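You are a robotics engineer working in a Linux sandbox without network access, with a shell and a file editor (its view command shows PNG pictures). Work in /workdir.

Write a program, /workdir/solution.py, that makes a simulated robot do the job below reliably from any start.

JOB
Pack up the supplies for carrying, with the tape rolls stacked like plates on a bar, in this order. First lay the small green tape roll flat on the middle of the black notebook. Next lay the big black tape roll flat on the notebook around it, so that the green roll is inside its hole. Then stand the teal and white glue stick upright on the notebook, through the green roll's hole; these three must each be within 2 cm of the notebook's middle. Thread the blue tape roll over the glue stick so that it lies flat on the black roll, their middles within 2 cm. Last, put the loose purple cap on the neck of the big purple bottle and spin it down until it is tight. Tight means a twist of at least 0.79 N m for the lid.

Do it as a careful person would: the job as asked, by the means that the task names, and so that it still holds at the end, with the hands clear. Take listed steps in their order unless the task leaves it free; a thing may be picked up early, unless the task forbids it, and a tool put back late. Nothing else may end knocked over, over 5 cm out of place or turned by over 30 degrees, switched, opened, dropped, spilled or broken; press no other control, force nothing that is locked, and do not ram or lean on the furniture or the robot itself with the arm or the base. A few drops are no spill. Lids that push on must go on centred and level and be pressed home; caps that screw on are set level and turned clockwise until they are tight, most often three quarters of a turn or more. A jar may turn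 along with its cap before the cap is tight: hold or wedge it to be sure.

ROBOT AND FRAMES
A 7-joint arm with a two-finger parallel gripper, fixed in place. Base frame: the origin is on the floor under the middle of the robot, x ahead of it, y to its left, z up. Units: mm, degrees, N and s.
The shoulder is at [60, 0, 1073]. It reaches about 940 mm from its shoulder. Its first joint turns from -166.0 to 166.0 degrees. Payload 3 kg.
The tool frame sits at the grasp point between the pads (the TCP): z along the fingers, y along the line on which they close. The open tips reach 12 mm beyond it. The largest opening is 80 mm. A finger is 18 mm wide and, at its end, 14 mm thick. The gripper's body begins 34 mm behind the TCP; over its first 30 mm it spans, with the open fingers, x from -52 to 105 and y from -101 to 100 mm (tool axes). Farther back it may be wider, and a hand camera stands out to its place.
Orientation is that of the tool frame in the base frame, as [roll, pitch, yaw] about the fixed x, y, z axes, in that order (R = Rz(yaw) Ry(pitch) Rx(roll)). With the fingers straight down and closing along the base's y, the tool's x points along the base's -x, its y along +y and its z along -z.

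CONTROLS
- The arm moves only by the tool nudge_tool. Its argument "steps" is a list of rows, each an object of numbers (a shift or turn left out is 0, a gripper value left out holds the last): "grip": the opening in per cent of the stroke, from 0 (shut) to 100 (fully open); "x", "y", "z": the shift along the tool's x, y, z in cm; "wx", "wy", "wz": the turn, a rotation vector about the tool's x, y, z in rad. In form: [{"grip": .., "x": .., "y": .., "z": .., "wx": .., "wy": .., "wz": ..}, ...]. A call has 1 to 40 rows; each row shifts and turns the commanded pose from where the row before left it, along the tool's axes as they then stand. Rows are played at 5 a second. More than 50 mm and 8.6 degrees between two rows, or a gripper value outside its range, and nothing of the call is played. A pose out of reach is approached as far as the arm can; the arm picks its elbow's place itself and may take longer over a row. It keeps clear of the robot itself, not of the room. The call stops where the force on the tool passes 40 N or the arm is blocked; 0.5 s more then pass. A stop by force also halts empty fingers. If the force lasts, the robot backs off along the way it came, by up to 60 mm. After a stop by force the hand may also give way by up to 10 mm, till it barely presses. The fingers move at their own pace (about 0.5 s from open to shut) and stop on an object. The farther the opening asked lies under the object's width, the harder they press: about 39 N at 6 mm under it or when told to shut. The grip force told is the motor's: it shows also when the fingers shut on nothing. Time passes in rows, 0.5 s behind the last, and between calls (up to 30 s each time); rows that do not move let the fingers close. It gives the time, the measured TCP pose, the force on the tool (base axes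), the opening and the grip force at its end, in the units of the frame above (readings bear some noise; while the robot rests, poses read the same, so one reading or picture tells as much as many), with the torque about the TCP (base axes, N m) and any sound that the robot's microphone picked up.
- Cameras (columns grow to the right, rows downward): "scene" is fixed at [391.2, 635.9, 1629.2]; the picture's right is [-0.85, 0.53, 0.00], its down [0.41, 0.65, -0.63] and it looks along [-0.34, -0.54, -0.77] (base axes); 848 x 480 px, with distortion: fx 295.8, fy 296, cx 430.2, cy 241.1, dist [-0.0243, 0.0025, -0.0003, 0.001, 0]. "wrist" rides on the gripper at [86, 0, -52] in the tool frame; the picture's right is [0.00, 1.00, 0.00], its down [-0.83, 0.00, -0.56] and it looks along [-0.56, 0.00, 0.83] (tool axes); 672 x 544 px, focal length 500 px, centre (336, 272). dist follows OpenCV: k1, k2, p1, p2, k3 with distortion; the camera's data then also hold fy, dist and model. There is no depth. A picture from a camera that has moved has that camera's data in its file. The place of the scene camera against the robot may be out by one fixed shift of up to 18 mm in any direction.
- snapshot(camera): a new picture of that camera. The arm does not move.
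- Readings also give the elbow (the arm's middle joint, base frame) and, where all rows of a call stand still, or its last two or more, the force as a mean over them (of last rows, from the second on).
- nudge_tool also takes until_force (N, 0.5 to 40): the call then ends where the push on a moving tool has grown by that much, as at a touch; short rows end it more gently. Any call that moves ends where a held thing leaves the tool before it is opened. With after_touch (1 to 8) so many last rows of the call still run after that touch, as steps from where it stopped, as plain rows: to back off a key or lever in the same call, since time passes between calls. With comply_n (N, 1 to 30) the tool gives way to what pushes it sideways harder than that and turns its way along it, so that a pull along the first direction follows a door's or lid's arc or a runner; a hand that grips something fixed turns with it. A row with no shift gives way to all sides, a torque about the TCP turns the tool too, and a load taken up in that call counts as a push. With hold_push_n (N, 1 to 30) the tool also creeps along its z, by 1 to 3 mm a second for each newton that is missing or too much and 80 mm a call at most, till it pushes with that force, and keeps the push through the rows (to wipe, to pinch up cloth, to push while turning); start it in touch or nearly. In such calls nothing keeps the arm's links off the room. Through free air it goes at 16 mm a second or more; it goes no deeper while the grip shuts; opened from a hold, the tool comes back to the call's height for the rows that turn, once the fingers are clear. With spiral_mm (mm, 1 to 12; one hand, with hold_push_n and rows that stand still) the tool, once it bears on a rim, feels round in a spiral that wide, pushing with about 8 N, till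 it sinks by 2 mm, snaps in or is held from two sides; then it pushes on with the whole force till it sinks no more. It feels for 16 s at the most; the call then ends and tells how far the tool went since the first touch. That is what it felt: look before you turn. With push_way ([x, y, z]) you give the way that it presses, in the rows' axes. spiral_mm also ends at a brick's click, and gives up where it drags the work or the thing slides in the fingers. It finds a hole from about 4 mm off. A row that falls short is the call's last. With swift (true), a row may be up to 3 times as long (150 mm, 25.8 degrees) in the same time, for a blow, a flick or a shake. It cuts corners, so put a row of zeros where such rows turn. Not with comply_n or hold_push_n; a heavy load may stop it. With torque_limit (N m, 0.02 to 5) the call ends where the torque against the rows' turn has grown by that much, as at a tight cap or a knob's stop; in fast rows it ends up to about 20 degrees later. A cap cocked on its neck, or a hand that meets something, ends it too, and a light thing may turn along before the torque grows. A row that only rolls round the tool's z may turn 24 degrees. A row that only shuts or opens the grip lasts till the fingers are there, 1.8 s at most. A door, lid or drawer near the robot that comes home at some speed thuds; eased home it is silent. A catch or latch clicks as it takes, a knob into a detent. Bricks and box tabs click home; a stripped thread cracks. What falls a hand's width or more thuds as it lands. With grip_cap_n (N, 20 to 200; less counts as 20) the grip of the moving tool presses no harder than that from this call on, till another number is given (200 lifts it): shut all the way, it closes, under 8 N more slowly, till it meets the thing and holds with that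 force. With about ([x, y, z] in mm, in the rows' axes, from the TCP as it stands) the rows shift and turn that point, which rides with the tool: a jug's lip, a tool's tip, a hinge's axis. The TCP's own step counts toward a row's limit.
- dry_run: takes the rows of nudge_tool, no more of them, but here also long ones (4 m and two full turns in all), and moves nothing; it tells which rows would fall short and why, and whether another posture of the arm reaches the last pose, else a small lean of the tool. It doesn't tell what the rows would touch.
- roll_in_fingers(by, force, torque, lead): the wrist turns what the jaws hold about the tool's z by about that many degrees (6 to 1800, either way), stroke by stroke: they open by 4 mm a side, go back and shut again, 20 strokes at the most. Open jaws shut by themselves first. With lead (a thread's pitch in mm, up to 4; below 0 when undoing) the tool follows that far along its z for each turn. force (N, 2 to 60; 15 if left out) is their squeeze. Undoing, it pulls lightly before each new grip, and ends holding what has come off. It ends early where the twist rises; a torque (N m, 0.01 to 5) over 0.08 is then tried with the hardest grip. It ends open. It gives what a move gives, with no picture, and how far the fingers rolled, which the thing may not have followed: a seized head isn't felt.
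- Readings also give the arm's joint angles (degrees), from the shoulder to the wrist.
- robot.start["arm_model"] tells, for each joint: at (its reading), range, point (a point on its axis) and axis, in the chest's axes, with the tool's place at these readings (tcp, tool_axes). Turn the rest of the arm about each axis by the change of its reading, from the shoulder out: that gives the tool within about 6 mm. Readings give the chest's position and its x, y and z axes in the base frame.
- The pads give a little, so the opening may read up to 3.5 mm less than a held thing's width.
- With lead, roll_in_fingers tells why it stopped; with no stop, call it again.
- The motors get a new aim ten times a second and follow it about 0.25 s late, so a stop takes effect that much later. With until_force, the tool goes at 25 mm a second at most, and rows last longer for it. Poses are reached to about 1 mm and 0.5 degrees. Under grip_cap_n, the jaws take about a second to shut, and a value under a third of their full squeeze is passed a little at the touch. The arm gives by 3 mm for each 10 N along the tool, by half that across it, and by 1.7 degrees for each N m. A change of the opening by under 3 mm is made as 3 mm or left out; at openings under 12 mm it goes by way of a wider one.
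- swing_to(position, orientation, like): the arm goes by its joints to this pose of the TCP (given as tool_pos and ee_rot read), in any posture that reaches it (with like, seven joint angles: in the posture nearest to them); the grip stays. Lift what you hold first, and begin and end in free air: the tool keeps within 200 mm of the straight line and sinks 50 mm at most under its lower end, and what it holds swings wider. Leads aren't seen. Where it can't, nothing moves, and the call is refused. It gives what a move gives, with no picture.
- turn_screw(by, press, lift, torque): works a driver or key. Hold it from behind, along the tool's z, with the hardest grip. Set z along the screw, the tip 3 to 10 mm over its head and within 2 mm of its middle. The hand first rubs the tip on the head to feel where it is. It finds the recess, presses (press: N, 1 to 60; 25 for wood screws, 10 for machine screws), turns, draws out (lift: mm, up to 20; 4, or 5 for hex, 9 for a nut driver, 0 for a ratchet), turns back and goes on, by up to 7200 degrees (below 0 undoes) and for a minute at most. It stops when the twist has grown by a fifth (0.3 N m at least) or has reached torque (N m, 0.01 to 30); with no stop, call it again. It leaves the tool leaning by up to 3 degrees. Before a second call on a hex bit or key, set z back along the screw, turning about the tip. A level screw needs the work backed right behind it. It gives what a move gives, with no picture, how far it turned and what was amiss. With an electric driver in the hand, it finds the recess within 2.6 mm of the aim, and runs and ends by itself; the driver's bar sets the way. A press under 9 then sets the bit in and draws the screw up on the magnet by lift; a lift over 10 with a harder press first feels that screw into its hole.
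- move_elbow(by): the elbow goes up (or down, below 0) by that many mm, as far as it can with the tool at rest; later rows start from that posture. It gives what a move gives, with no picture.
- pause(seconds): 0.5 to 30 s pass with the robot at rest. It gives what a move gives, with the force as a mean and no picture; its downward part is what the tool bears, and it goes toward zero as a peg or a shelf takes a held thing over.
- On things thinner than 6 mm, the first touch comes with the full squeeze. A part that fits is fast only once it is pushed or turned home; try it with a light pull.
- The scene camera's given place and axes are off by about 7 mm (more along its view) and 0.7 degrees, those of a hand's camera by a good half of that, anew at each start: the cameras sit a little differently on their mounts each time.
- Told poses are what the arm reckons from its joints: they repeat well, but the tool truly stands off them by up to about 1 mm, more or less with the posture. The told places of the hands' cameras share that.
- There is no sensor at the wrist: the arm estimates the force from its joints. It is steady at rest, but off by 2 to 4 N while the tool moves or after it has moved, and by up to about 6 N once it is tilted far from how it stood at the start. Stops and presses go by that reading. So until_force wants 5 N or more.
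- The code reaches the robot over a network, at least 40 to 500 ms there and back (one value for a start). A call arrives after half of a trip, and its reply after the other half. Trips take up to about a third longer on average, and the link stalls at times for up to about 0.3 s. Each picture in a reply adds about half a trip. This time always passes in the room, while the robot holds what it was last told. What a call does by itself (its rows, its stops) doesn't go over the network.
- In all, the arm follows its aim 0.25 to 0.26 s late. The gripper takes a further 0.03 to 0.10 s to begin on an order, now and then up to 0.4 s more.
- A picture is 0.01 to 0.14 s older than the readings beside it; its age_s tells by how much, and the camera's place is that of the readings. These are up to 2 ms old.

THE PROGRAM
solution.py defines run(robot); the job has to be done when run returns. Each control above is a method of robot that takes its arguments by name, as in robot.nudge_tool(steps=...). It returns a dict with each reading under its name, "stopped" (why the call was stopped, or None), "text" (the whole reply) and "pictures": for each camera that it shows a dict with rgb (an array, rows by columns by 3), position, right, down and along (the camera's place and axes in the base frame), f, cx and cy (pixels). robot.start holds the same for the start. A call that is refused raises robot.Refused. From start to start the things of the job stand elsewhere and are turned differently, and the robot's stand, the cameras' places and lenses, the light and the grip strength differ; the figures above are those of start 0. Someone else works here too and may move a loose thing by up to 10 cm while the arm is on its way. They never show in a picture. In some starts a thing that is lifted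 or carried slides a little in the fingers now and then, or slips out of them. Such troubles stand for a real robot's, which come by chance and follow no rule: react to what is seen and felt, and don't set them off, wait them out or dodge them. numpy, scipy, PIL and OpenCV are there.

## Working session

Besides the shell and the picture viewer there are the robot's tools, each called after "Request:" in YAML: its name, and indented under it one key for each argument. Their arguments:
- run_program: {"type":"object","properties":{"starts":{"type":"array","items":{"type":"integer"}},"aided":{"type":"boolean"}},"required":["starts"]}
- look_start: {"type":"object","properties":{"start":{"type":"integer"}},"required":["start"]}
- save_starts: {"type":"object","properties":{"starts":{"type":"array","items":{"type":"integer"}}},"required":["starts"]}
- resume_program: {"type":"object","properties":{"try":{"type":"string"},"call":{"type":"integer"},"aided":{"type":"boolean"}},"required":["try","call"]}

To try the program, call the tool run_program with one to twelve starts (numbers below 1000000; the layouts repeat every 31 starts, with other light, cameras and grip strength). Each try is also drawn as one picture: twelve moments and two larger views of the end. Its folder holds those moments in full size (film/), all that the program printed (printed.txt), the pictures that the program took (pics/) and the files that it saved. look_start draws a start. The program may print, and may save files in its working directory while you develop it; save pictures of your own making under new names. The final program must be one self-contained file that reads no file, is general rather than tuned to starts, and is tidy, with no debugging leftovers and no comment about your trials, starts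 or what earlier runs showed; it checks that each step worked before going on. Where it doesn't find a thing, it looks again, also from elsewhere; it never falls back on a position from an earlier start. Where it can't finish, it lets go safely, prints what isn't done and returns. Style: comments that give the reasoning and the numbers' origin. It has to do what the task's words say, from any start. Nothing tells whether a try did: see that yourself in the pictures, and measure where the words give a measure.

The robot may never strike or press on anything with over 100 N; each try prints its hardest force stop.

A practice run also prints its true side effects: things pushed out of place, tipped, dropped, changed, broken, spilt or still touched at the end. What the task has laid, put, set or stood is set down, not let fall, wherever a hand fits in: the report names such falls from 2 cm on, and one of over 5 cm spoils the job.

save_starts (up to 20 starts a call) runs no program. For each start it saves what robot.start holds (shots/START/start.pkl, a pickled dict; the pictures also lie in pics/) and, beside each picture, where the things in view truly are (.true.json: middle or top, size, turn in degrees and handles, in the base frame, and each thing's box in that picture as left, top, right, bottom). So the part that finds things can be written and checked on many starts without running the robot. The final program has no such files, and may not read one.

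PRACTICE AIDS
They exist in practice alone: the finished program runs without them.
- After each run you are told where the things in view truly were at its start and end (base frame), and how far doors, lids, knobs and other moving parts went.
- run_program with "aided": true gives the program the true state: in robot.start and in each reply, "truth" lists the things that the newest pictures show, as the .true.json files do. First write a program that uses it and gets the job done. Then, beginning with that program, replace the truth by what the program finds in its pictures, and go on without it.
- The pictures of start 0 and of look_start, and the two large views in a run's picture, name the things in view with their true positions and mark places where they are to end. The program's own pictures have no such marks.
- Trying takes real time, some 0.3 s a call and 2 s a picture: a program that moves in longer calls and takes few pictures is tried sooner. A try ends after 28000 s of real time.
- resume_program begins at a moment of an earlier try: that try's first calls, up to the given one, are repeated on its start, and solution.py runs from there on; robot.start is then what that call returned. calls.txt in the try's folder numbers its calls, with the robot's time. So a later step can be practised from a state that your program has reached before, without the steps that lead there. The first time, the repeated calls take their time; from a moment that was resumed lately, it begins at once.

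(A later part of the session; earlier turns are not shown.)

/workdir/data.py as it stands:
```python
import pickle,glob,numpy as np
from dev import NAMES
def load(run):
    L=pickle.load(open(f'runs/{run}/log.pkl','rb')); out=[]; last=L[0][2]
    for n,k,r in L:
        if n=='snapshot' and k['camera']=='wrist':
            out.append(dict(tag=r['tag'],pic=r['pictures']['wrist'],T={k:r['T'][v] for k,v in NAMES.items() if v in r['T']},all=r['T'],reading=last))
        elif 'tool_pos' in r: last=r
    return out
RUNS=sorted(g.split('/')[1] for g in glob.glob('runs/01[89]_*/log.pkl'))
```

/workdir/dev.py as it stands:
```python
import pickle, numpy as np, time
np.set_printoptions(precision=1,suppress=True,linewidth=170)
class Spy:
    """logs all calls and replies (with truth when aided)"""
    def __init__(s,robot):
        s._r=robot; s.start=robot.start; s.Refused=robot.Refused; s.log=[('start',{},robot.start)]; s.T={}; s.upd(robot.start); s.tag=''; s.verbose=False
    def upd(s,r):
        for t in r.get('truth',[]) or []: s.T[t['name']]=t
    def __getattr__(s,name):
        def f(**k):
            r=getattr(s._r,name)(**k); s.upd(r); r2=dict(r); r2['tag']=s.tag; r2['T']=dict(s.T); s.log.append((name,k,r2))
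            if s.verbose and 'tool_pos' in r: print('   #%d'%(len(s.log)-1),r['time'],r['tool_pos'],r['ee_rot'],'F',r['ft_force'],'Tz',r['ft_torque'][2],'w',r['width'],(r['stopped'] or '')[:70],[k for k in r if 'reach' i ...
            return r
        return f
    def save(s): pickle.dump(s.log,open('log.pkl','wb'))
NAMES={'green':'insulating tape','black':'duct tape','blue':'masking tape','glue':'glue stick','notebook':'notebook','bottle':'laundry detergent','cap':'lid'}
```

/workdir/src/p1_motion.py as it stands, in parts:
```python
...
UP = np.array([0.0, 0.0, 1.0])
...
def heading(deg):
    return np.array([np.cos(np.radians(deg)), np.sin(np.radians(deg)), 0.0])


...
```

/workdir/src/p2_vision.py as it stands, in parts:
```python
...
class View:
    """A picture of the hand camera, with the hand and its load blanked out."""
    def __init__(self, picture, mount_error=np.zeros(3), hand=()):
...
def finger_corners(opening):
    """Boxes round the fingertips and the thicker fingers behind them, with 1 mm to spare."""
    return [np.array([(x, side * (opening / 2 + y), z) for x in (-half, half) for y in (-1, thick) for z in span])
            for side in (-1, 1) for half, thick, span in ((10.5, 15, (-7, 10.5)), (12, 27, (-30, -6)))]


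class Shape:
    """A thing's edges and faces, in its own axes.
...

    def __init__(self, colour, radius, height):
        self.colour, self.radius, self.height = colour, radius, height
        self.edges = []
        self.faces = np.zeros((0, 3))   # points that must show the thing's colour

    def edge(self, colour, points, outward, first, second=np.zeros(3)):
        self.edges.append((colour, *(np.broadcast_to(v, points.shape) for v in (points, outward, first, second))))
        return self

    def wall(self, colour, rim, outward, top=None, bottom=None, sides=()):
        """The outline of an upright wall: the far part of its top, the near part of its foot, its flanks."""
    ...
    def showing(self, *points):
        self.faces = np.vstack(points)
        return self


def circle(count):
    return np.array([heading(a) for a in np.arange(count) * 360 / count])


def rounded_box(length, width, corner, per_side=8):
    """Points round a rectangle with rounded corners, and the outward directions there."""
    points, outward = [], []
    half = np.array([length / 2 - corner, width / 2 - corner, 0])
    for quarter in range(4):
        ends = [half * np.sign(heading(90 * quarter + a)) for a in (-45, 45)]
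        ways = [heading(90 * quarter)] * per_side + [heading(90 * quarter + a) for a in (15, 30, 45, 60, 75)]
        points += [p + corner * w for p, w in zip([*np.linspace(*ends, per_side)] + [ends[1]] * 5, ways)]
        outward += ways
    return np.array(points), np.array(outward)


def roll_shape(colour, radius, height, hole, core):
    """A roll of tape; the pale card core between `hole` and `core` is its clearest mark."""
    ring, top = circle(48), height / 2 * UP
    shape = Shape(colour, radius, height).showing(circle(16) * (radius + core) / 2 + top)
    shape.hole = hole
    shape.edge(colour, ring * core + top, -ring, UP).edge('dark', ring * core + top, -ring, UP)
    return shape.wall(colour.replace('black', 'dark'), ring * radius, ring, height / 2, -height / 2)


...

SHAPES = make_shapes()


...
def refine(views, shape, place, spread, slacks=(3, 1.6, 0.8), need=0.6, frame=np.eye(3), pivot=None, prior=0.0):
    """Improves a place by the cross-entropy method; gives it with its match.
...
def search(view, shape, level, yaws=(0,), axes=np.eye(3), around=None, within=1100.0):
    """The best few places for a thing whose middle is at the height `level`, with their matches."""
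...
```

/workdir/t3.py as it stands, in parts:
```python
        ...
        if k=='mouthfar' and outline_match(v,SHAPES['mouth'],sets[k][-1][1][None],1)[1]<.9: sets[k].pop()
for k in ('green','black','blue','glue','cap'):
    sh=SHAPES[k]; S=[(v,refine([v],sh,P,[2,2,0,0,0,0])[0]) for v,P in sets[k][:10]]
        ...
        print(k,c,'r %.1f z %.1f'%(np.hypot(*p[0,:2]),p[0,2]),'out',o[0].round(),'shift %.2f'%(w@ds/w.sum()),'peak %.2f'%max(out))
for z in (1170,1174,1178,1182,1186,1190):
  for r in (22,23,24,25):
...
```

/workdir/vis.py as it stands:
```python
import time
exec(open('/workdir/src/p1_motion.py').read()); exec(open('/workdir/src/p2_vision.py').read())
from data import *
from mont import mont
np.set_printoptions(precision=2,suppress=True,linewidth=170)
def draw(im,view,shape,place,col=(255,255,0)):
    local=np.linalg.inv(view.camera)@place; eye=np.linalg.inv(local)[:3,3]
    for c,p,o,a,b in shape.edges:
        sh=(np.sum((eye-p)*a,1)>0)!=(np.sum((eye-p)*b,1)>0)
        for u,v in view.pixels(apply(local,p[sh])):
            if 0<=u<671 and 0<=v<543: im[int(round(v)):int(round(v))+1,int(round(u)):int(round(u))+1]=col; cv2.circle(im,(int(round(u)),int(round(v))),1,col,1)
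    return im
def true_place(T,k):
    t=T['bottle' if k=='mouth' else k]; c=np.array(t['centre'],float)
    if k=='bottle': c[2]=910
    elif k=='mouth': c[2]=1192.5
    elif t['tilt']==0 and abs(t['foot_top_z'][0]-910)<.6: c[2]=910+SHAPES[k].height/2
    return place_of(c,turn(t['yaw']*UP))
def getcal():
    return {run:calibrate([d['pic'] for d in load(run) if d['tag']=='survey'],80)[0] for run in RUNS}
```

```bash
cd /workdir && python - <<'E'
s=open('src/p2_vision.py').read()
old=s[s.index("def roll_shape"):s.index("SHAPES = make_shapes()")]
new='''def roll_shape(colour, radius, height, hole):
    """A roll of tape; the pale card core, 3 mm thick round the hole, is its clearest mark."""
    ring, top, core = circle(48), height / 2 * UP, hole + 3.1
    shape = Shape(colour, radius, height, hole).showing(circle(16) * (radius + core) / 2 + top)
    shape.edge(colour, ring * core + top, -ring, UP).edge('dark', ring * core + top, -ring, UP)
    if colour == 'black':   # its glossy flank mirrors the counter, so only its top has an outline
        return shape.edge(colour, ring * (radius - 0.3) + top, ring, UP)
    return shape.wall(colour, ring * (radius - 0.3), ring, height / 2, -height / 2)


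def make_shapes():
    """The things of the job, in mm. Outlines are where the colour ends, a little inside glossy flanks."""
    ring = circle(36)
    glue = Shape('teal', 12.5, 97).showing(np.outer([36, 42, 46], UP), circle(6) * 7 + 44 * UP)
    glue.wall('teal', ring * 11.8, ring, 47.2).wall('teal', ring * 11.3, ring, sides=np.linspace(16, 42, 5))
    glue.edge('teal', ring * 12 + 12.6 * UP, -UP, ring)
    glue.wall('white', ring * 11.8, ring, bottom=-48.5).wall('white', ring * 12.3, ring, sides=np.linspace(-42, 6, 6))
    cap = Shape('purple', 29, 40).showing(circle(8) * 22, circle(8) * 22 + 18 * UP)
    cap.wall('purple', ring * 28.2, ring, 18.8, -20, np.linspace(-16, 14, 5))
    notebook = Shape('black', 130, 13).showing(rounded_box(120, 180, 10, 3)[0], rounded_box(50, 80, 10, 2)[0])
    notebook.wall('black', *rounded_box(150, 210, 0, 16), 6.5, -6.5)
    # The bottle's origin is the middle of its foot; the mouth is a shape of its own, on the same axis.
    bottle = Shape('purple', 85, 0).showing(np.outer(np.arange(150, 240, 10), UP))
    bottle.wall('purple', *rounded_box(160, 90, 28, 5), bottom=2, sides=(30, 60, 90, 120))
    mouth = Shape('purple', 26, 0).showing(circle(12) * 22 - 20 * UP).edge('dark', ring * 25.7, ring, UP)
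    return {'green': roll_shape('green', 31, 19, 17.3), 'black': roll_shape('black', 57.5, 48, 38),
            'blue': roll_shape('blue', 56, 25, 38), 'glue': glue, 'cap': cap, 'notebook': notebook,
            'bottle': bottle, 'mouth': mouth}


'''
s=s.replace(old,new)
s=s.replace('''    def __init__(self, colour, radius, height):
        self.colour, self.radius, self.height = colour, radius, height
''','''    def __init__(self, colour, radius, height, hole=0.0):
        self.colour, self.radius, self.height, self.hole = colour, radius, height, hole
''')
old=s[s.index("def rounded_box"):s.index("def roll_shape")]
new='''def rounded_box(length, width, corner, per_side):
    """Points round a rectangle with rounded corners, and the outward directions there."""
    points, outward = [], []
    half = np.array([length / 2 - corner, width / 2 - corner, 0])
    for way in (0, 90, 180, 270):
        ends = [half * np.sign(heading(way + a)) for a in (-45, 45)]
        bend = [heading(way + a) for a in (15, 30, 45, 60, 75) if corner > 10]
        points += [p + corner * heading(way) for p in np.linspace(*ends, per_side + 2)[1:-1]]
        points += [ends[1] + corner * w for w in bend]
        outward += [heading(way)] * per_side + bend
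    return np.array(points), np.array(outward)


'''
s=s.replace(old,new)
s=s.replace("SHAPES = make_shapes()","SHAPES = make_shapes()\nMOUTH_HEIGHT = 252.5   # above the bottle's foot")
open('src/p2_vision.py','w').write(s)
s=open('vis.py').read(); s=s.replace("c[2]=1192.5","c[2]=1162.5"); open('vis.py','w').write(s)
E
python - <<'E'
src=open('/workdir/t3.py').read().split("for z in (1170")[0].replace("('green','black','blue','glue','cap')","('glue',)"); exec(src)
E
python t2.py
cat > t4.py <<'E'
from vis import *
cal=pickle.load(open('v/cal.pkl','rb'))
for run in RUNS:
    if run=='018_start19': continue
    D=load(run); Tend=D[-1]['T']; S=[d for d in D if d['tag'] in('survey',)]; T={**Tend,**S[-1]['T']}
    V=[View(d['pic'],cal[run],finger_corners(80)) for d in S]; line=run.ljust(12); t=time.time()
    for k,sh in SHAPES.items():
        P=true_place(T,k); good=[];bad=[]
        for v in V:
            for Q,m in search(v,sh,P[2,3],range(0,180,10) if k in('notebook','bottle') else (0,)):
                Q,m=refine([v],sh,Q,[4,4,0,0,0,4 if k in('notebook','bottle') else 0],(4,2.5) if k!='bottle' else (8,5))
                e=np.linalg.norm((Q-P)[:3,3]); (good if e<25 else bad).append((m,e))
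        g=max(good,default=(0,0)); line+=' | %s %d %.2f e%2.0f b%.2f'%(k[:4],len(good),*g,max(bad,default=(0,0))[0])
    print(line,'%.0fs'%(time.time()-t))
E
python t4.py
```

```text
glue teal r 11.8 z 47.2 out [1. 0. 0.] shift 0.01 peak 0.77
glue teal r 11.3 z 16.0 out [1. 0. 0.] shift -0.11 peak 0.50
glue teal r 11.3 z 22.5 out [1. 0. 0.] shift -0.02 peak 0.55
glue teal r 11.3 z 29.0 out [1. 0. 0.] shift 0.03 peak 0.57
glue teal r 11.3 z 35.5 out [1. 0. 0.] shift 0.09 peak 0.61
glue teal r 11.3 z 42.0 out [1. 0. 0.] shift 0.49 peak 0.91
glue teal r 12.0 z 12.6 out [-0. -0. -1.] shift 0.17 peak 0.30
glue white r 11.8 z -48.5 out [1. 0. 0.] shift -0.05 peak 0.72
glue white r 12.3 z -42.0 out [1. 0. 0.] shift 0.25 peak 0.90
glue white r 12.3 z -32.4 out [1. 0. 0.] shift 0.15 peak 0.87
glue white r 12.3 z -22.8 out [1. 0. 0.] shift 0.00 peak 0.93
glue white r 12.3 z -13.2 out [1. 0. 0.] shift -0.04 peak 0.96
glue white r 12.3 z -3.6 out [1. 0. 0.] shift -0.07 peak 0.96
glue white r 12.3 z 6.0 out [1. 0. 0.] shift -0.05 peak 0.97
mean cal [-0.05 -0.76  1.3 ]
green 29 median [ 0.08 -0.11 -0.19] mad [0.93 0.79 0.36] match [0.61 0.9  0.92]
black 30 median [ 0.05 -0.16  0.27] mad [0.82 0.43 0.35] match [0.62 0.76 0.84]
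glue 26 median [0.37 0.04 0.38] mad [1.38 0.62 0.62] match [0.68 0.73 0.75]
blue 29 median [-0.1  -0.01  0.13] mad [0.33 0.63 0.36] match [0.55 0.93 0.96]
mouth 13 median [ 0.29  0.29 -0.97] mad [0.72 0.9  0.38] match [0.84 0.89 0.92]
cap 26 median [0.24 0.29 0.01] mad [0.44 0.45 0.62] match [0.61 0.78 0.85]
[ 0.01 -0.02 -0.01] [-0.08  0.23  0.11] 0.6583663213044331
018_start0   | gree 3 0.94 e 3 b0.00 | blac 3 0.92 e 4 b0.29 | blue 3 0.92 e 4 b0.00 | glue 8 0.88 e 3 b0.00 | cap 0 0.00 e 0 b0.40 | note 3 0.71 e 2 b0.31 | bott 2 0.84 e 2 b0.47 | mout 2 1.00 e 3 b0.37 3s
018_start6   | gree 4 0.95 e 6 b0.00 | blac 2 0.83 e 7 b0.23 | blue 3 0.98 e 3 b0.00 | glue 5 0.84 e 3 b0.00 | cap 3 0.95 e 4 b0.43 | note 3 0.72 e 6 b0.32 | bott 2 0.69 e 2 b0.49 | mout 2 1.00 e 5 b0.30 3s
019_start1   | gree 3 0.93 e 1 b0.00 | blac 3 0.87 e 2 b0.00 | blue 3 0.93 e 2 b0.00 | glue 6 0.84 e 2 b0.00 | cap 2 0.44 e20 b0.61 | note 3 0.82 e 4 b0.00 | bott 2 0.81 e 4 b0.54 | mout 2 0.99 e 1 b0.37 3s
019_start17  | gree 3 0.95 e 8 b0.29 | blac 3 0.80 e 9 b0.22 | blue 2 0.92 e 9 b0.00 | glue 4 0.79 e 7 b0.00 | cap 2 0.46 e22 b0.63 | note 4 0.72 e11 b0.42 | bott 3 0.84 e11 b0.48 | mout 3 0.98 e 7 b0.29 4s
019_start19  | gree 3 0.93 e 5 b0.00 | blac 3 0.79 e 8 b0.21 | blue 3 0.86 e 4 b0.00 | glue 5 0.77 e 2 b0.00 | cap 1 0.45 e24 b0.55 | note 4 0.68 e 5 b0.00 | bott 1 0.72 e 8 b0.51 | mout 2 0.85 e 5 b0.33 3s
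019_start2   | gree 3 0.95 e 2 b0.00 | blac 3 0.85 e 2 b0.15 | blue 3 0.93 e 2 b0.35 | glue 5 0.83 e 2 b0.00 | cap 3 0.42 e19 b0.41 | note 3 0.68 e 2 b0.00 | bott 2 0.62 e10 b0.40 | mout 2 1.00 e 2 b0.39 3s
019_start24  | gree 4 0.96 e 2 b0.00 | blac 3 0.94 e 3 b0.21 | blue 3 0.97 e 2 b0.22 | glue 4 0.82 e 2 b0.00 | cap 3 0.66 e25 b0.48 | note 3 0.72 e 3 b0.00 | bott 2 0.71 e 2 b0.38 | mout 3 0.98 e 2 b0.35 3s
019_start3   | gree 3 0.96 e 2 b0.00 | blac 3 0.79 e 4 b0.23 | blue 4 0.97 e 2 b0.36 | glue 6 0.86 e 3 b0.00 | cap 2 0.46 e21 b0.30 | note 3 0.81 e 6 b0.24 | bott 3 0.87 e 8 b0.71 | mout 2 1.00 e 0 b0.33 3s
019_start4   | gree 2 0.98 e 3 b0.00 | blac 3 0.89 e 3 b0.00 | blue 3 0.93 e 1 b0.24 | glue 2 0.74 e 3 b0.00 | cap 3 0.93 e 3 b0.30 | note 3 0.67 e 5 b0.28 | bott 3 0.78 e 3 b0.50 | mout 1 0.99 e 3 b0.28 3s
019_start5   | gree 4 0.96 e 3 b0.00 | blac 3 0.83 e 4 b0.31 | blue 3 0.95 e 3 b0.00 | glue 7 0.85 e 2 b0.00 | cap 1 0.46 e24 b0.63 | note 3 0.72 e 6 b0.00 | bott 1 0.57 e 5 b0.73 | mout 4 0.90 e 2 b0.27 3s
019_start7   | gree 3 0.93 e 2 b0.00 | blac 2 0.84 e 5 b0.00 | blue 3 0.94 e 5 b0.00 | glue 5 0.82 e 1 b0.00 | cap 3 0.59 e25 b0.39 | note 3 0.87 e 3 b0.70 | bott 2 0.71 e 4 b0.48 | mout 3 1.00 e 4 b0.30 3s
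019_start8   | gree 3 0.95 e 2 b0.00 | blac 3 0.82 e 3 b0.23 | blue 3 0.98 e 3 b0.00 | glue 6 0.83 e 2 b0.00 | cap 3 0.70 e24 b0.44 | note 3 0.96 e 2 b0.49 | bott 2 0.79 e 3 b0.60 | mout 3 0.96 e 3 b0.27 3s
```

```bash
cd /workdir; ls; wc -l src/*.py solution.py
```

```text
__pycache__
data.py
dev.py
ev.sh
lib.py
mont.py
pics
pr.sh
runs
shots
showlog.py
solution.py
src
start0
summ.py
t1.py
t2.py
t3.py
t4.py
v
vis.py
  203 src/p1_motion.py
  263 src/p2_vision.py
   99 solution.py
  565 total
```

```bash
cd /workdir; cat src/p1_motion.py
```

```text
import itertools

import cv2
import numpy as np
from scipy import ndimage
from scipy.sparse.csgraph import dijkstra
from scipy.spatial.transform import Rotation

UP = np.array([0.0, 0.0, 1.0])
DOWN = np.diag([-1.0, 1.0, -1.0])       # tool axes with the fingers down and the camera facing ahead
SHOULDER = np.array([60.0, 0.0, 1073.0])
UPPER_ARM, FOREARM = 326.6, 392.8       # shoulder-elbow and elbow-wrist, from the arm model
WRIST_BACK, WRIST_ASIDE = 207.0, 88.0   # the wrist's centre lies so far behind and beside the TCP
REACH = UPPER_ARM + FOREARM - 14        # a fully stretched arm tracks and feels badly
SPIN_RANGE = (-100.0, 185.0)            # joint 7 allows -119 to 209; near its ends the elbow swings out
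TIP = 12.0                              # the fingertips reach this far beyond the TCP
STROKE = 80.0
MARGIN = 15.0                           # mm kept from everything on the way


class Trouble(Exception):
    """A step did not work out; the caller looks again and retries, or gives up."""


def turn(vector_deg):
    return Rotation.from_rotvec(np.asarray(vector_deg, float), degrees=True).as_matrix()


def unit(v):
    return v / np.maximum(np.linalg.norm(v, axis=-1, keepdims=True), 1e-9)


def heading(deg):
    return np.array([np.cos(np.radians(deg)), np.sin(np.radians(deg)), 0.0])


def azimuth(p):
    p = np.asarray(p, float)
    return np.degrees(np.arctan2(p[..., 1] - SHOULDER[1], p[..., 0] - SHOULDER[0]))


def wrap(deg, middle=0.0, period=360.0):
    return (deg - middle + period / 2) % period - period / 2 + middle


def flat_distance(a, b):
    return float(np.hypot(a[0] - b[0], a[1] - b[1]))


# A pose is [x, y, z, spin, roll, pitch]. Spin is the hand's yaw counted from the direction in which
# the arm reaches, so it is what joint 7 has to do, and straight lines between poses keep that joint in
# its range. Roll and pitch tilt the hand in its own yawed frame: while they stay, a held thing stays level.

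def axes_of(q):
    q = np.asarray(q, float)
    yaw = (azimuth(q) + q[..., 3])[..., None] * UP
    tilt = np.stack([q[..., 4], q[..., 5], np.zeros_like(q[..., 4])], -1)
    return turn(yaw) @ turn(tilt) @ DOWN


def pose_of(p, axes):
    x, y, z, w = Rotation.from_matrix(axes @ DOWN).as_quat()
    yaw = np.degrees(2 * np.arctan2(z, w))
    tilt = Rotation.from_matrix(turn(-yaw * UP) @ axes @ DOWN).as_rotvec(degrees=True)
    return np.array([*p, wrap(yaw - azimuth(p), np.mean(SPIN_RANGE)), tilt[0], tilt[1]])


def raised(q, dz):
    return q + np.array([0, 0, dz, 0, 0, 0.0])


def sample_path(corners, step, angle=6.0):
    """Poses along straight lines between the corners, at most `step` mm and `angle` degrees apart."""
    poses = [corners[0]]
    for a, b in zip(corners, corners[1:]):
        swing = abs(azimuth(b) - azimuth(a) + b[3] - a[3]) + np.linalg.norm(b[4:] - a[4:])
        count = max(1, int(np.ceil(max(np.linalg.norm(b[:3] - a[:3]) / step, swing / angle))))
        poses += [a + (b - a) * (i + 1) / count for i in range(count)]
    return np.array(poses)


def hand_balls(opening):
    """Balls (x, y, z, radius; tool axes) that cover the underside of the hand and its fingers."""
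    body = [(x, y, -47, 13) for x in (-39, -19, 0, 20) for y in np.linspace(-88, 88, 10)]
    camera = [(x, y, -47, 13) for x in (45, 70, 93) for y in (-13, 13)]
    fingers = [(0, side * (opening / 2 + half), z, max(half, 10))
               for side in (-1, 1) for z, half in ((2, 7), (-20, 13))]
    return np.array(body + camera + fingers, float)


def arm_balls(poses, axes):
    """Balls over wrist and forearm with the elbow up, and how far the wrist is from the shoulder."""
    along = axes[:, :, 2]
    flange = poses[:, :3] - WRIST_BACK * along
    out = unit((flange - SHOULDER) * [1, 1, 0])
    out = unit(out - along * np.sum(out * along, 1, keepdims=True))
    wrist = flange - WRIST_ASIDE * out
    span = np.linalg.norm(wrist - SHOULDER, axis=1, keepdims=True)
    line = (wrist - SHOULDER) / span
    run = (UPPER_ARM ** 2 - FOREARM ** 2 + span ** 2) / (2 * span)
    elbow = SHOULDER + run * line + np.sqrt(np.maximum(UPPER_ARM ** 2 - run ** 2, 0)) * unit(UP - line * line[:, 2:])
    back, left = unit(elbow - wrist), np.cross(out, along)
    # The forearm passes the wrist on its left side, and so stands out farther there.
    parts = [(flange + 125 * along, 52), (flange + 70 * along, 58), (flange, 60), (wrist, 62),
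             (wrist + 70 * left, 62), (wrist + 80 * left + 75 * back, 45), (wrist + 60 * left + 150 * back, 50),
             (wrist + 230 * back, 65), (wrist + 310 * back, 70)]
    balls = np.stack([np.column_stack([centre, np.full(len(poses), radius)]) for centre, radius in parts], 1)
    return balls, span[:, 0]


def clearance(poses, tool_balls, posts):
    """For each pose, the least gap between arm, hand and load and the obstacles; it shrinks near the arm's limits too.

    Obstacles are upright posts (x, y, radius, top) that stand on the counter."""
    poses = np.atleast_2d(poses)
    axes = axes_of(poses)
    arm, span = arm_balls(poses, axes)
    centres = poses[:, None, :3] + np.einsum('nij,kj->nki', axes, tool_balls[:, :3])
    centres = np.concatenate([centres, arm[:, :, :3]], 1)
    radii = np.concatenate([tool_balls[:, 3], arm[0, :, 3]])
    gap = np.full(len(poses), 100.0)
    posts = posts[posts[:, 3] > (centres[:, :, 2] - radii).min() - 60]
    if len(posts):
        aside = np.hypot(centres[:, :, None, 0] - posts[:, 0], centres[:, :, None, 1] - posts[:, 1]) - posts[:, 2]
        above = centres[:, :, None, 2] - posts[:, 3]
        apart = np.hypot(np.maximum(aside, 0), np.maximum(above, 0)) + np.minimum(np.maximum(aside, above), 0)
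        gap = np.minimum(gap, (apart - radii[:, None]).min((1, 2)))
    room = np.hypot(poses[:, 0] - SHOULDER[0], poses[:, 1] - SHOULDER[1]) - 270   # nearer, the arm folds up
    return np.minimum(gap, MARGIN + 3 * np.minimum(REACH - span, room))


def plan(start, goal, tool_balls, posts, toll):
    """The corners of a short and low way between two poses; `toll` prices each mm by where it lies.

    Random poses near the straight way make a road map, whose edges are checked only as they are needed."""
    dice = np.random.default_rng(0)
    for count, spread in ((120, 1.0), (300, 2.0)):
        nodes = start + np.clip(dice.uniform(-0.4, 1.4, (count, 1)), 0, 1) * (goal - start)
        nodes += spread * dice.uniform(0, 1, (count, 1)) * dice.normal(size=(count, 6)) * [110, 110, 0, 70, 0, 8]
        nodes[:, 2] += spread * 220 * dice.uniform(0, 1, count) ** 2
        nodes[:, 3] = np.clip(nodes[:, 3], *SPIN_RANGE)
        nodes = np.vstack([nodes] + [raised(end, dz) for end in (start, goal) for dz in (25, 60, 110, 170, 240)])
        nodes = np.vstack([start, goal, nodes[clearance(nodes, tool_balls, posts) >= MARGIN]])
        # An end that lies close to something may be left or reached, but never by coming closer still.
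        needed = np.minimum(clearance(nodes, tool_balls, posts), MARGIN) - 1
        price = toll(nodes)
        lengths = np.linalg.norm((nodes[:, None] - nodes) * [1, 1, 1, 1.5, 3, 3], axis=2)
        costs = lengths * (price[:, None] + price) / 2 + 30
        checked = set()
        for _ in range(600):
            before = dijkstra(costs, indices=0, return_predecessors=True)[1]
            if before[1] < 0:
                break
            way = [1]
            while way[0] != 0:
                way.insert(0, before[way[0]])
            for i, j in set(zip(way, way[1:])) - checked:
                checked.add((i, j))
                gaps = clearance(sample_path([nodes[i], nodes[j]], 15, 8), tool_balls, posts)
                if gaps.min() < min(needed[i], needed[j]):
                    costs[i, j] = costs[j, i] = np.inf
            if np.isfinite(costs[way[:-1], way[1:]]).all():
                return nodes[way[1:]]
    raise Trouble('there is no free way for the arm')


class Arm:
    """The robot's controls, with the commanded pose kept track of: every call's rows start from that."""

    def __init__(self, robot):
        self.robot = robot
        self.reading = robot.start
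        self.aim = self.measured()

    def measured(self):
        axes = Rotation.from_euler('xyz', self.reading['ee_rot'], degrees=True).as_matrix()
        return pose_of(np.array(self.reading['tool_pos'], float), axes)

    @property
    def width(self):
        return self.reading['width']

    def play(self, rows, **options):
        """Plays rows; tells whether they all ran, unstopped and within reach."""
        self.reading = self.robot.nudge_tool(steps=rows, **options)
        return not self.reading['stopped'] and not any(key.startswith('out of reach') for key in self.reading)

    def move(self, *corners, step=40.0, **options):
        """Goes through the given poses; tells whether it got there."""
        poses = sample_path([self.aim, *corners], step)
        axes = axes_of(poses)
        shifts = np.einsum('nji,nj->ni', axes[:-1], np.diff(poses[:, :3], axis=0)) / 10
        turns = Rotation.from_matrix(axes[:-1].transpose(0, 2, 1) @ axes[1:]).as_rotvec()
        rows = [dict(zip(('x', 'y', 'z', 'wx', 'wy', 'wz'), map(float, [*s, *t]))) for s, t in zip(shifts, turns)]
        for first in range(0, len(rows), 40):
            if not self.play(rows[first:first + 40], **options):
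                self.aim = self.measured()
                return False
        self.aim = poses[-1]
        return True

    def grip(self, opening):
        self.play([{'grip': 100 * min(opening, STROKE) / STROKE}])
```

```bash
cd /workdir; cat src/p2_vision.py
```

```text
# Seeing. Everything is found with the hand camera by laying a model's outline over the picture.
# A place is a 4 x 4 matrix: a thing's axes (z along its own axis) and its middle.

def place_of(centre, axes=np.eye(3)):
    centre, axes = np.asarray(centre, float), np.asarray(axes, float)
    place = np.zeros(np.broadcast_shapes(centre.shape[:-1], axes.shape[:-2]) + (4, 4))
    place[..., :3, :3], place[..., :3, 3], place[..., 3, 3] = axes, centre, 1
    return place


def tool_place(q):
    return place_of(np.asarray(q)[..., :3], axes_of(q))


def apply(place, points):
    return points @ np.swapaxes(place[..., :3, :3], -1, -2) + place[..., None, :3, 3]


def tilt_of(place):
    return float(np.degrees(np.arccos(np.clip(place[2, 2], -1, 1))))


# The hand camera's right, down and viewing axes and its place in the tool frame, as specified.
MOUNT = place_of([86.3, 0, -52.3], np.array([[0, 1, 0], [-0.8264, 0, -0.5631], [-0.5631, 0, 0.8264]]).T)


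def ramp(x, none, full):
    return np.clip((x - none) / (full - none), 0, 1)


# Colours are told by r = log(R/G) and b = log(B/G), which shade and exposure leave alone. Under the room's
# warm light (r, b) is about: wood (0.4, -0.5), grey and white (0.15, -0.1), green tape (-0.35, -0.55),
# teal (-0.5, -0.05), blue tape (-0.2, 0.45), purple (0.5, 0.6). Each ramp lies between two of these.
COLOURS = {
    'green': lambda r, b, v: ramp(r, 0.22, -0.1) * ramp(b, -0.18, -0.36),
    'teal': lambda r, b, v: ramp(r, 0.0, -0.3) * ramp(b, -0.42, -0.25) * ramp(b, 0.25, 0.12),
    'blue': lambda r, b, v: ramp(b - r, -0.1, 0.4) * ramp(b, 0.0, 0.2),
    'purple': lambda r, b, v: ramp(b, -0.1, 0.3) * ramp(r, 0.05, 0.25),
    'grey': lambda r, b, v: ramp(r - b, 0.62, 0.36) * ramp(r - b, -0.15, 0.0) * ramp(abs(r + b), 0.5, 0.3),
    'black': lambda r, b, v: COLOURS['grey'](r, b, v) * ramp(v, 190, 120),
    'white': lambda r, b, v: COLOURS['grey'](r, b, v) * ramp(v, 80, 130),
    'dark': lambda r, b, v: -np.log(v) / 0.6,   # an edge counts fully where one side is 1.8 times as bright
    'wood': lambda r, b, v: ramp(r - b, 0.4, 0.6) * ramp(r, 0.15, 0.25) * ramp(r, 0.8, 0.65) * ramp(v, 45, 65),
}


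class View:
    """A picture of the hand camera, with the hand and its load blanked out."""

    def __init__(self, picture, mount_error=np.zeros(3), hand=()):
        told = place_of(picture['position'], np.array([picture[k] for k in ('right', 'down', 'along')]).T)
        self.tool = told @ np.linalg.inv(MOUNT)
        self.camera = self.tool @ place_of(mount_error) @ MOUNT
        self.focal, self.middle = picture['f'], np.array([picture['cx'], picture['cy']]) - 0.5
        smooth = cv2.GaussianBlur(picture['rgb'].astype(np.float32), (0, 0), 0.8) + 6   # 6 tames grain in the dark
        red, green, blue = cv2.split(smooth)
        self.channels = np.log(red / green), np.log(blue / green), red
        self.maps = {'free': np.ones(red.shape, np.float32)}
        for corners in hand:
            self.blank(apply(self.tool, corners))

    def pixels(self, local):
        return (local[..., :2] * (self.focal / np.maximum(local[..., 2:], 1)) + self.middle).astype(np.float32)

    def blank(self, corners):
        hull = cv2.convexHull(self.pixels(apply(np.linalg.inv(self.camera), corners)).astype(np.int32))
        cv2.fillConvexPoly(self.maps['free'], hull, 0)

    def sample(self, colour, pixels):
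        if colour not in self.maps:
            self.maps[colour] = COLOURS[colour](*self.channels).astype(np.float32)
        return np.vstack([cv2.remap(self.maps[colour], part, None, cv2.INTER_LINEAR)
                          for part in np.array_split(pixels, len(pixels) // 30000 + 1)])

    def at(self, colour, points):
        return self.sample(colour, self.pixels(apply(np.linalg.inv(self.camera), points)))


def finger_corners(opening):
    """Boxes round the fingertips and the thicker fingers behind them, with 1 mm to spare."""
    return [np.array([(x, side * (opening / 2 + y), z) for x in (-half, half) for y in (-1, thick) for z in span])
            for side in (-1, 1) for half, thick, span in ((10.5, 15, (-7, 10.5)), (12, 27, (-30, -6)))]


class Shape:
    """A thing's edges and faces, in its own axes.

    An edge point has the thing's colour on its inner side and something else on its outer side. It shows
    when just one of the two surfaces that meet there faces the camera."""

    def __init__(self, colour, radius, height, hole=0.0):
        self.colour, self.radius, self.height, self.hole = colour, radius, height, hole
        self.edges = []
        self.faces = np.zeros((0, 3))   # points that must show the thing's colour

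    def edge(self, colour, points, outward, first, second=np.zeros(3)):
        self.edges.append((colour, *(np.broadcast_to(v, points.shape) for v in (points, outward, first, second))))
        return self

    def wall(self, colour, rim, outward, top=None, bottom=None, sides=()):
        """The outline of an upright wall: the far part of its top, the near part of its foot, its flanks."""
        if top is not None:
            self.edge(colour, rim + top * UP, outward, outward, UP)
        if bottom is not None:
            self.edge(colour, rim + bottom * UP, outward, outward, -UP)
        for z in sides:
            self.edge(colour, rim + z * UP, outward, outward + np.roll(outward, 1, 0), outward + np.roll(outward, -1, 0))
        return self

    def showing(self, *points):
        self.faces = np.vstack(points)
        return self


def circle(count):
    return np.array([heading(a) for a in np.arange(count) * 360 / count])


def rounded_box(length, width, corner, per_side):
    """Points round a rectangle with rounded corners, and the outward directions there."""
    points, outward = [], []
    half = np.array([length / 2 - corner, width / 2 - corner, 0])
    for way in (0, 90, 180, 270):
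        ends = [half * np.sign(heading(way + a)) for a in (-45, 45)]
        bend = [heading(way + a) for a in (15, 30, 45, 60, 75) if corner > 10]
        points += [p + corner * heading(way) for p in np.linspace(*ends, per_side + 2)[1:-1]]
        points += [ends[1] + corner * w for w in bend]
        outward += [heading(way)] * per_side + bend
    return np.array(points), np.array(outward)


def roll_shape(colour, radius, height, hole):
    """A roll of tape; the pale card core, 3 mm thick round the hole, is its clearest mark."""
    ring, top, core = circle(48), height / 2 * UP, hole + 3.1
    shape = Shape(colour, radius, height, hole).showing(circle(16) * (radius + core) / 2 + top)
    shape.edge(colour, ring * core + top, -ring, UP).edge('dark', ring * core + top, -ring, UP)
    if colour == 'black':   # its glossy flank mirrors the counter, so only its top has an outline
        return shape.edge(colour, ring * (radius - 0.3) + top, ring, UP)
    return shape.wall(colour, ring * (radius - 0.3), ring, height / 2, -height / 2)


def make_shapes():
    """The things of the job, in mm. Outlines are where the colour ends, a little inside glossy flanks."""
    ring = circle(36)
    glue = Shape('teal', 12.5, 97).showing(np.outer([36, 42, 46], UP), circle(6) * 7 + 44 * UP)
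    glue.wall('teal', ring * 11.8, ring, 47.2).wall('teal', ring * 11.3, ring, sides=np.linspace(16, 42, 5))
    glue.edge('teal', ring * 12 + 12.6 * UP, -UP, ring)
    glue.wall('white', ring * 11.8, ring, bottom=-48.5).wall('white', ring * 12.3, ring, sides=np.linspace(-42, 6, 6))
    cap = Shape('purple', 29, 40).showing(circle(8) * 22, circle(8) * 22 + 18 * UP)
    cap.wall('purple', ring * 28.2, ring, 18.8, -20, np.linspace(-16, 14, 5))
    notebook = Shape('black', 130, 13).showing(rounded_box(120, 180, 10, 3)[0], rounded_box(50, 80, 10, 2)[0])
    notebook.wall('black', *rounded_box(150, 210, 0, 16), 6.5, -6.5)
    # The bottle's origin is the middle of its foot; the mouth is a shape of its own, on the same axis.
    bottle = Shape('purple', 85, 0).showing(np.outer(np.arange(150, 240, 10), UP))
    bottle.wall('purple', *rounded_box(160, 90, 28, 5), bottom=2, sides=(30, 60, 90, 120))
    mouth = Shape('purple', 26, 0).showing(circle(12) * 22 - 20 * UP).edge('dark', ring * 25.7, ring, UP)
    return {'green': roll_shape('green', 31, 19, 17.3), 'black': roll_shape('black', 57.5, 48, 38),
            'blue': roll_shape('blue', 56, 25, 38), 'glue': glue, 'cap': cap, 'notebook': notebook,
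            'bottle': bottle, 'mouth': mouth}


SHAPES = make_shapes()
MOUTH_HEIGHT = 252.5   # above the bottle's foot


def outline_match(view, shape, places, slack, need=0.6):
    """For each place, how well the outline fits to within `slack` mm (0 to 1), and the share of it in sight.

    Hidden parts count as misses only as far as less than the share `need` is in sight."""
    local = np.linalg.inv(view.camera) @ places
    eye = -np.einsum('nji,nj->ni', local[:, :3, :3], local[:, :3, 3])
    total, seen, due = np.zeros((3, len(places)))
    for colour, points, outward, first, second in shape.edges:
        shows = (eye @ first.T > np.sum(points * first, 1)) != (eye @ second.T > np.sum(points * second, 1))
        used = shows.any(0)
        if not used.any():
            continue
        shows, centres = shows[:, used], apply(local, points[used])
        # Probes at mixed distances give the match a peak rather than a plateau.
        reach = np.maximum(slack * np.resize([0.5, 1.3, 0.9], used.sum()), 1.3 * centres[..., 2] / view.focal)
        step = reach[..., None] * (outward[used] @ local[:, :3, :3].transpose(0, 2, 1))
        inner, outer = view.pixels(centres - step), view.pixels(centres + step)
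        free = shows & (view.sample('free', inner) + view.sample('free', outer) > 1.99)
        total += np.sum(free * np.clip(view.sample(colour, inner) - view.sample(colour, outer), -0.5, 1), 1)
        seen += free.sum(1)
        due += shows.sum(1)
    return total / np.maximum(seen, need * due + 1e-9), seen / np.maximum(due, 1)


def face_match(view, shape, places):
    pixels = view.pixels(apply(np.linalg.inv(view.camera) @ places, shape.faces))
    free = view.sample('free', pixels)
    return np.sum(free * view.sample(shape.colour, pixels), 1) / np.maximum(free.sum(1), 0.4 * len(shape.faces))


def refine(views, shape, place, spread, slacks=(3, 1.6, 0.8), need=0.6, frame=np.eye(3), pivot=None, prior=0.0):
    """Improves a place by the cross-entropy method; gives it with its match.

    `spread` holds the first search's width for shifts (mm) and turns about the pivot (degrees) in the
    axes of `frame`. With `prior`, moves that the picture does not ask for are avoided."""
    dice = np.random.default_rng(0)
    spread = np.asarray(spread, float)
    pivot = place[:3, 3] if pivot is None else pivot

    def moved(changes):
        spin = turn((changes * spread)[:, 3:] @ frame.T)
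        centres = pivot + (changes * spread)[:, :3] @ frame.T + spin @ (place[:3, 3] - pivot)
        return place_of(centres, spin @ place[:3, :3])

    def match(changes, slack):
        matches, shares = np.array([outline_match(v, shape, moved(changes), slack, need) for v in views]).swapaxes(0, 1)
        return np.sum(matches * shares, 0) / np.maximum(shares.sum(0), 1e-9)

    mean, scatter = np.zeros(6), np.eye(6)
    for slack in np.repeat(slacks, 4):
        changes = dice.multivariate_normal(mean, scatter, 200) * (spread > 0)
        best = changes[np.argsort(prior * np.sum(changes ** 2, 1) - match(changes, slack))[:24]]
        scatter = 0.8 * (best - mean).T @ (best - mean) / len(best) + 0.2 * scatter + 1e-5 * np.eye(6)
        mean = best.mean(0)
    return moved(mean[None])[0], float(match(mean[None], slacks[-1])[0])


def search(view, shape, level, yaws=(0,), axes=np.eye(3), around=None, within=1100.0):
    """The best few places for a thing whose middle is at the height `level`, with their matches."""
    step = max(3.0, shape.radius / 12)
    around = view.camera[:3, 3] if around is None else around
    span = np.arange(-within, within + 1, step)
    grid = np.stack(np.meshgrid(around[0] + span, around[1] + span, level), -1)[:, :, 0]
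    # Only places near pixels of the thing's colour are worth a try.
    heart = axes @ shape.faces.mean(0)
    hits = (view.at(shape.colour, grid + heart[2] * UP) > 0.5) & (view.at('free', grid + heart[2] * UP) > 0.5)
    size = int(2 * np.linalg.norm(shape.faces @ axes.T - heart[2] * UP, axis=1).min() / step) + 3
    centres = grid[ndimage.maximum_filter(hits, size)]
    if not len(centres):
        return []
    places = np.concatenate([place_of(centres, turn(yaw * UP) @ axes) for yaw in yaws])
    places = places[face_match(view, shape, places) > 0.6]
    if not len(places):
        return []
    matches = np.concatenate([outline_match(view, shape, part, 1.2 * step)[0]
                              for part in np.array_split(places, len(places) // 4000 + 1)])
    found = []
    while len(found) < 3 and matches.max() > 0.25:
        best = places[np.argmax(matches)]
        found.append((best, matches.max()))
        matches[np.linalg.norm(places[:, :2, 3] - best[:2, 3], axis=1) < shape.radius] = 0
    return found


def calibrate(pictures, opening):
    """The shift of the camera from its told place, in tool axes, from where the dark finger pads show.

    In the mean of several pictures the fingers stay sharp while the room blurs away."""
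    view = View({**pictures[0], 'rgb': np.mean([p['rgb'] for p in pictures], 0)})
    pads = Shape('dark', 0, 0)
    for side in (-1, 1):
        back = np.linspace([9.4, side * (opening / 2 + 8.7), -6], [9.4, side * (opening / 2 + 8.7), 7], 18)
        tip = np.linspace([9.4, side * (opening / 2 + 2), 9.2], [9.4, side * (opening / 2 + 7.5), 9.2], 12)
        pads.edge('dark', back, [0, side, 0], [1, 0, 0]).edge('dark', tip, UP, [1, 0, 0])
    place, match = refine([view], pads, view.tool, [4, 4, 4, 0, 0, 0], (5, 2.5, 1, 0.4), 0.9, view.tool[:3, :3])
    return -(np.linalg.inv(view.tool) @ place)[:3, 3], match
```

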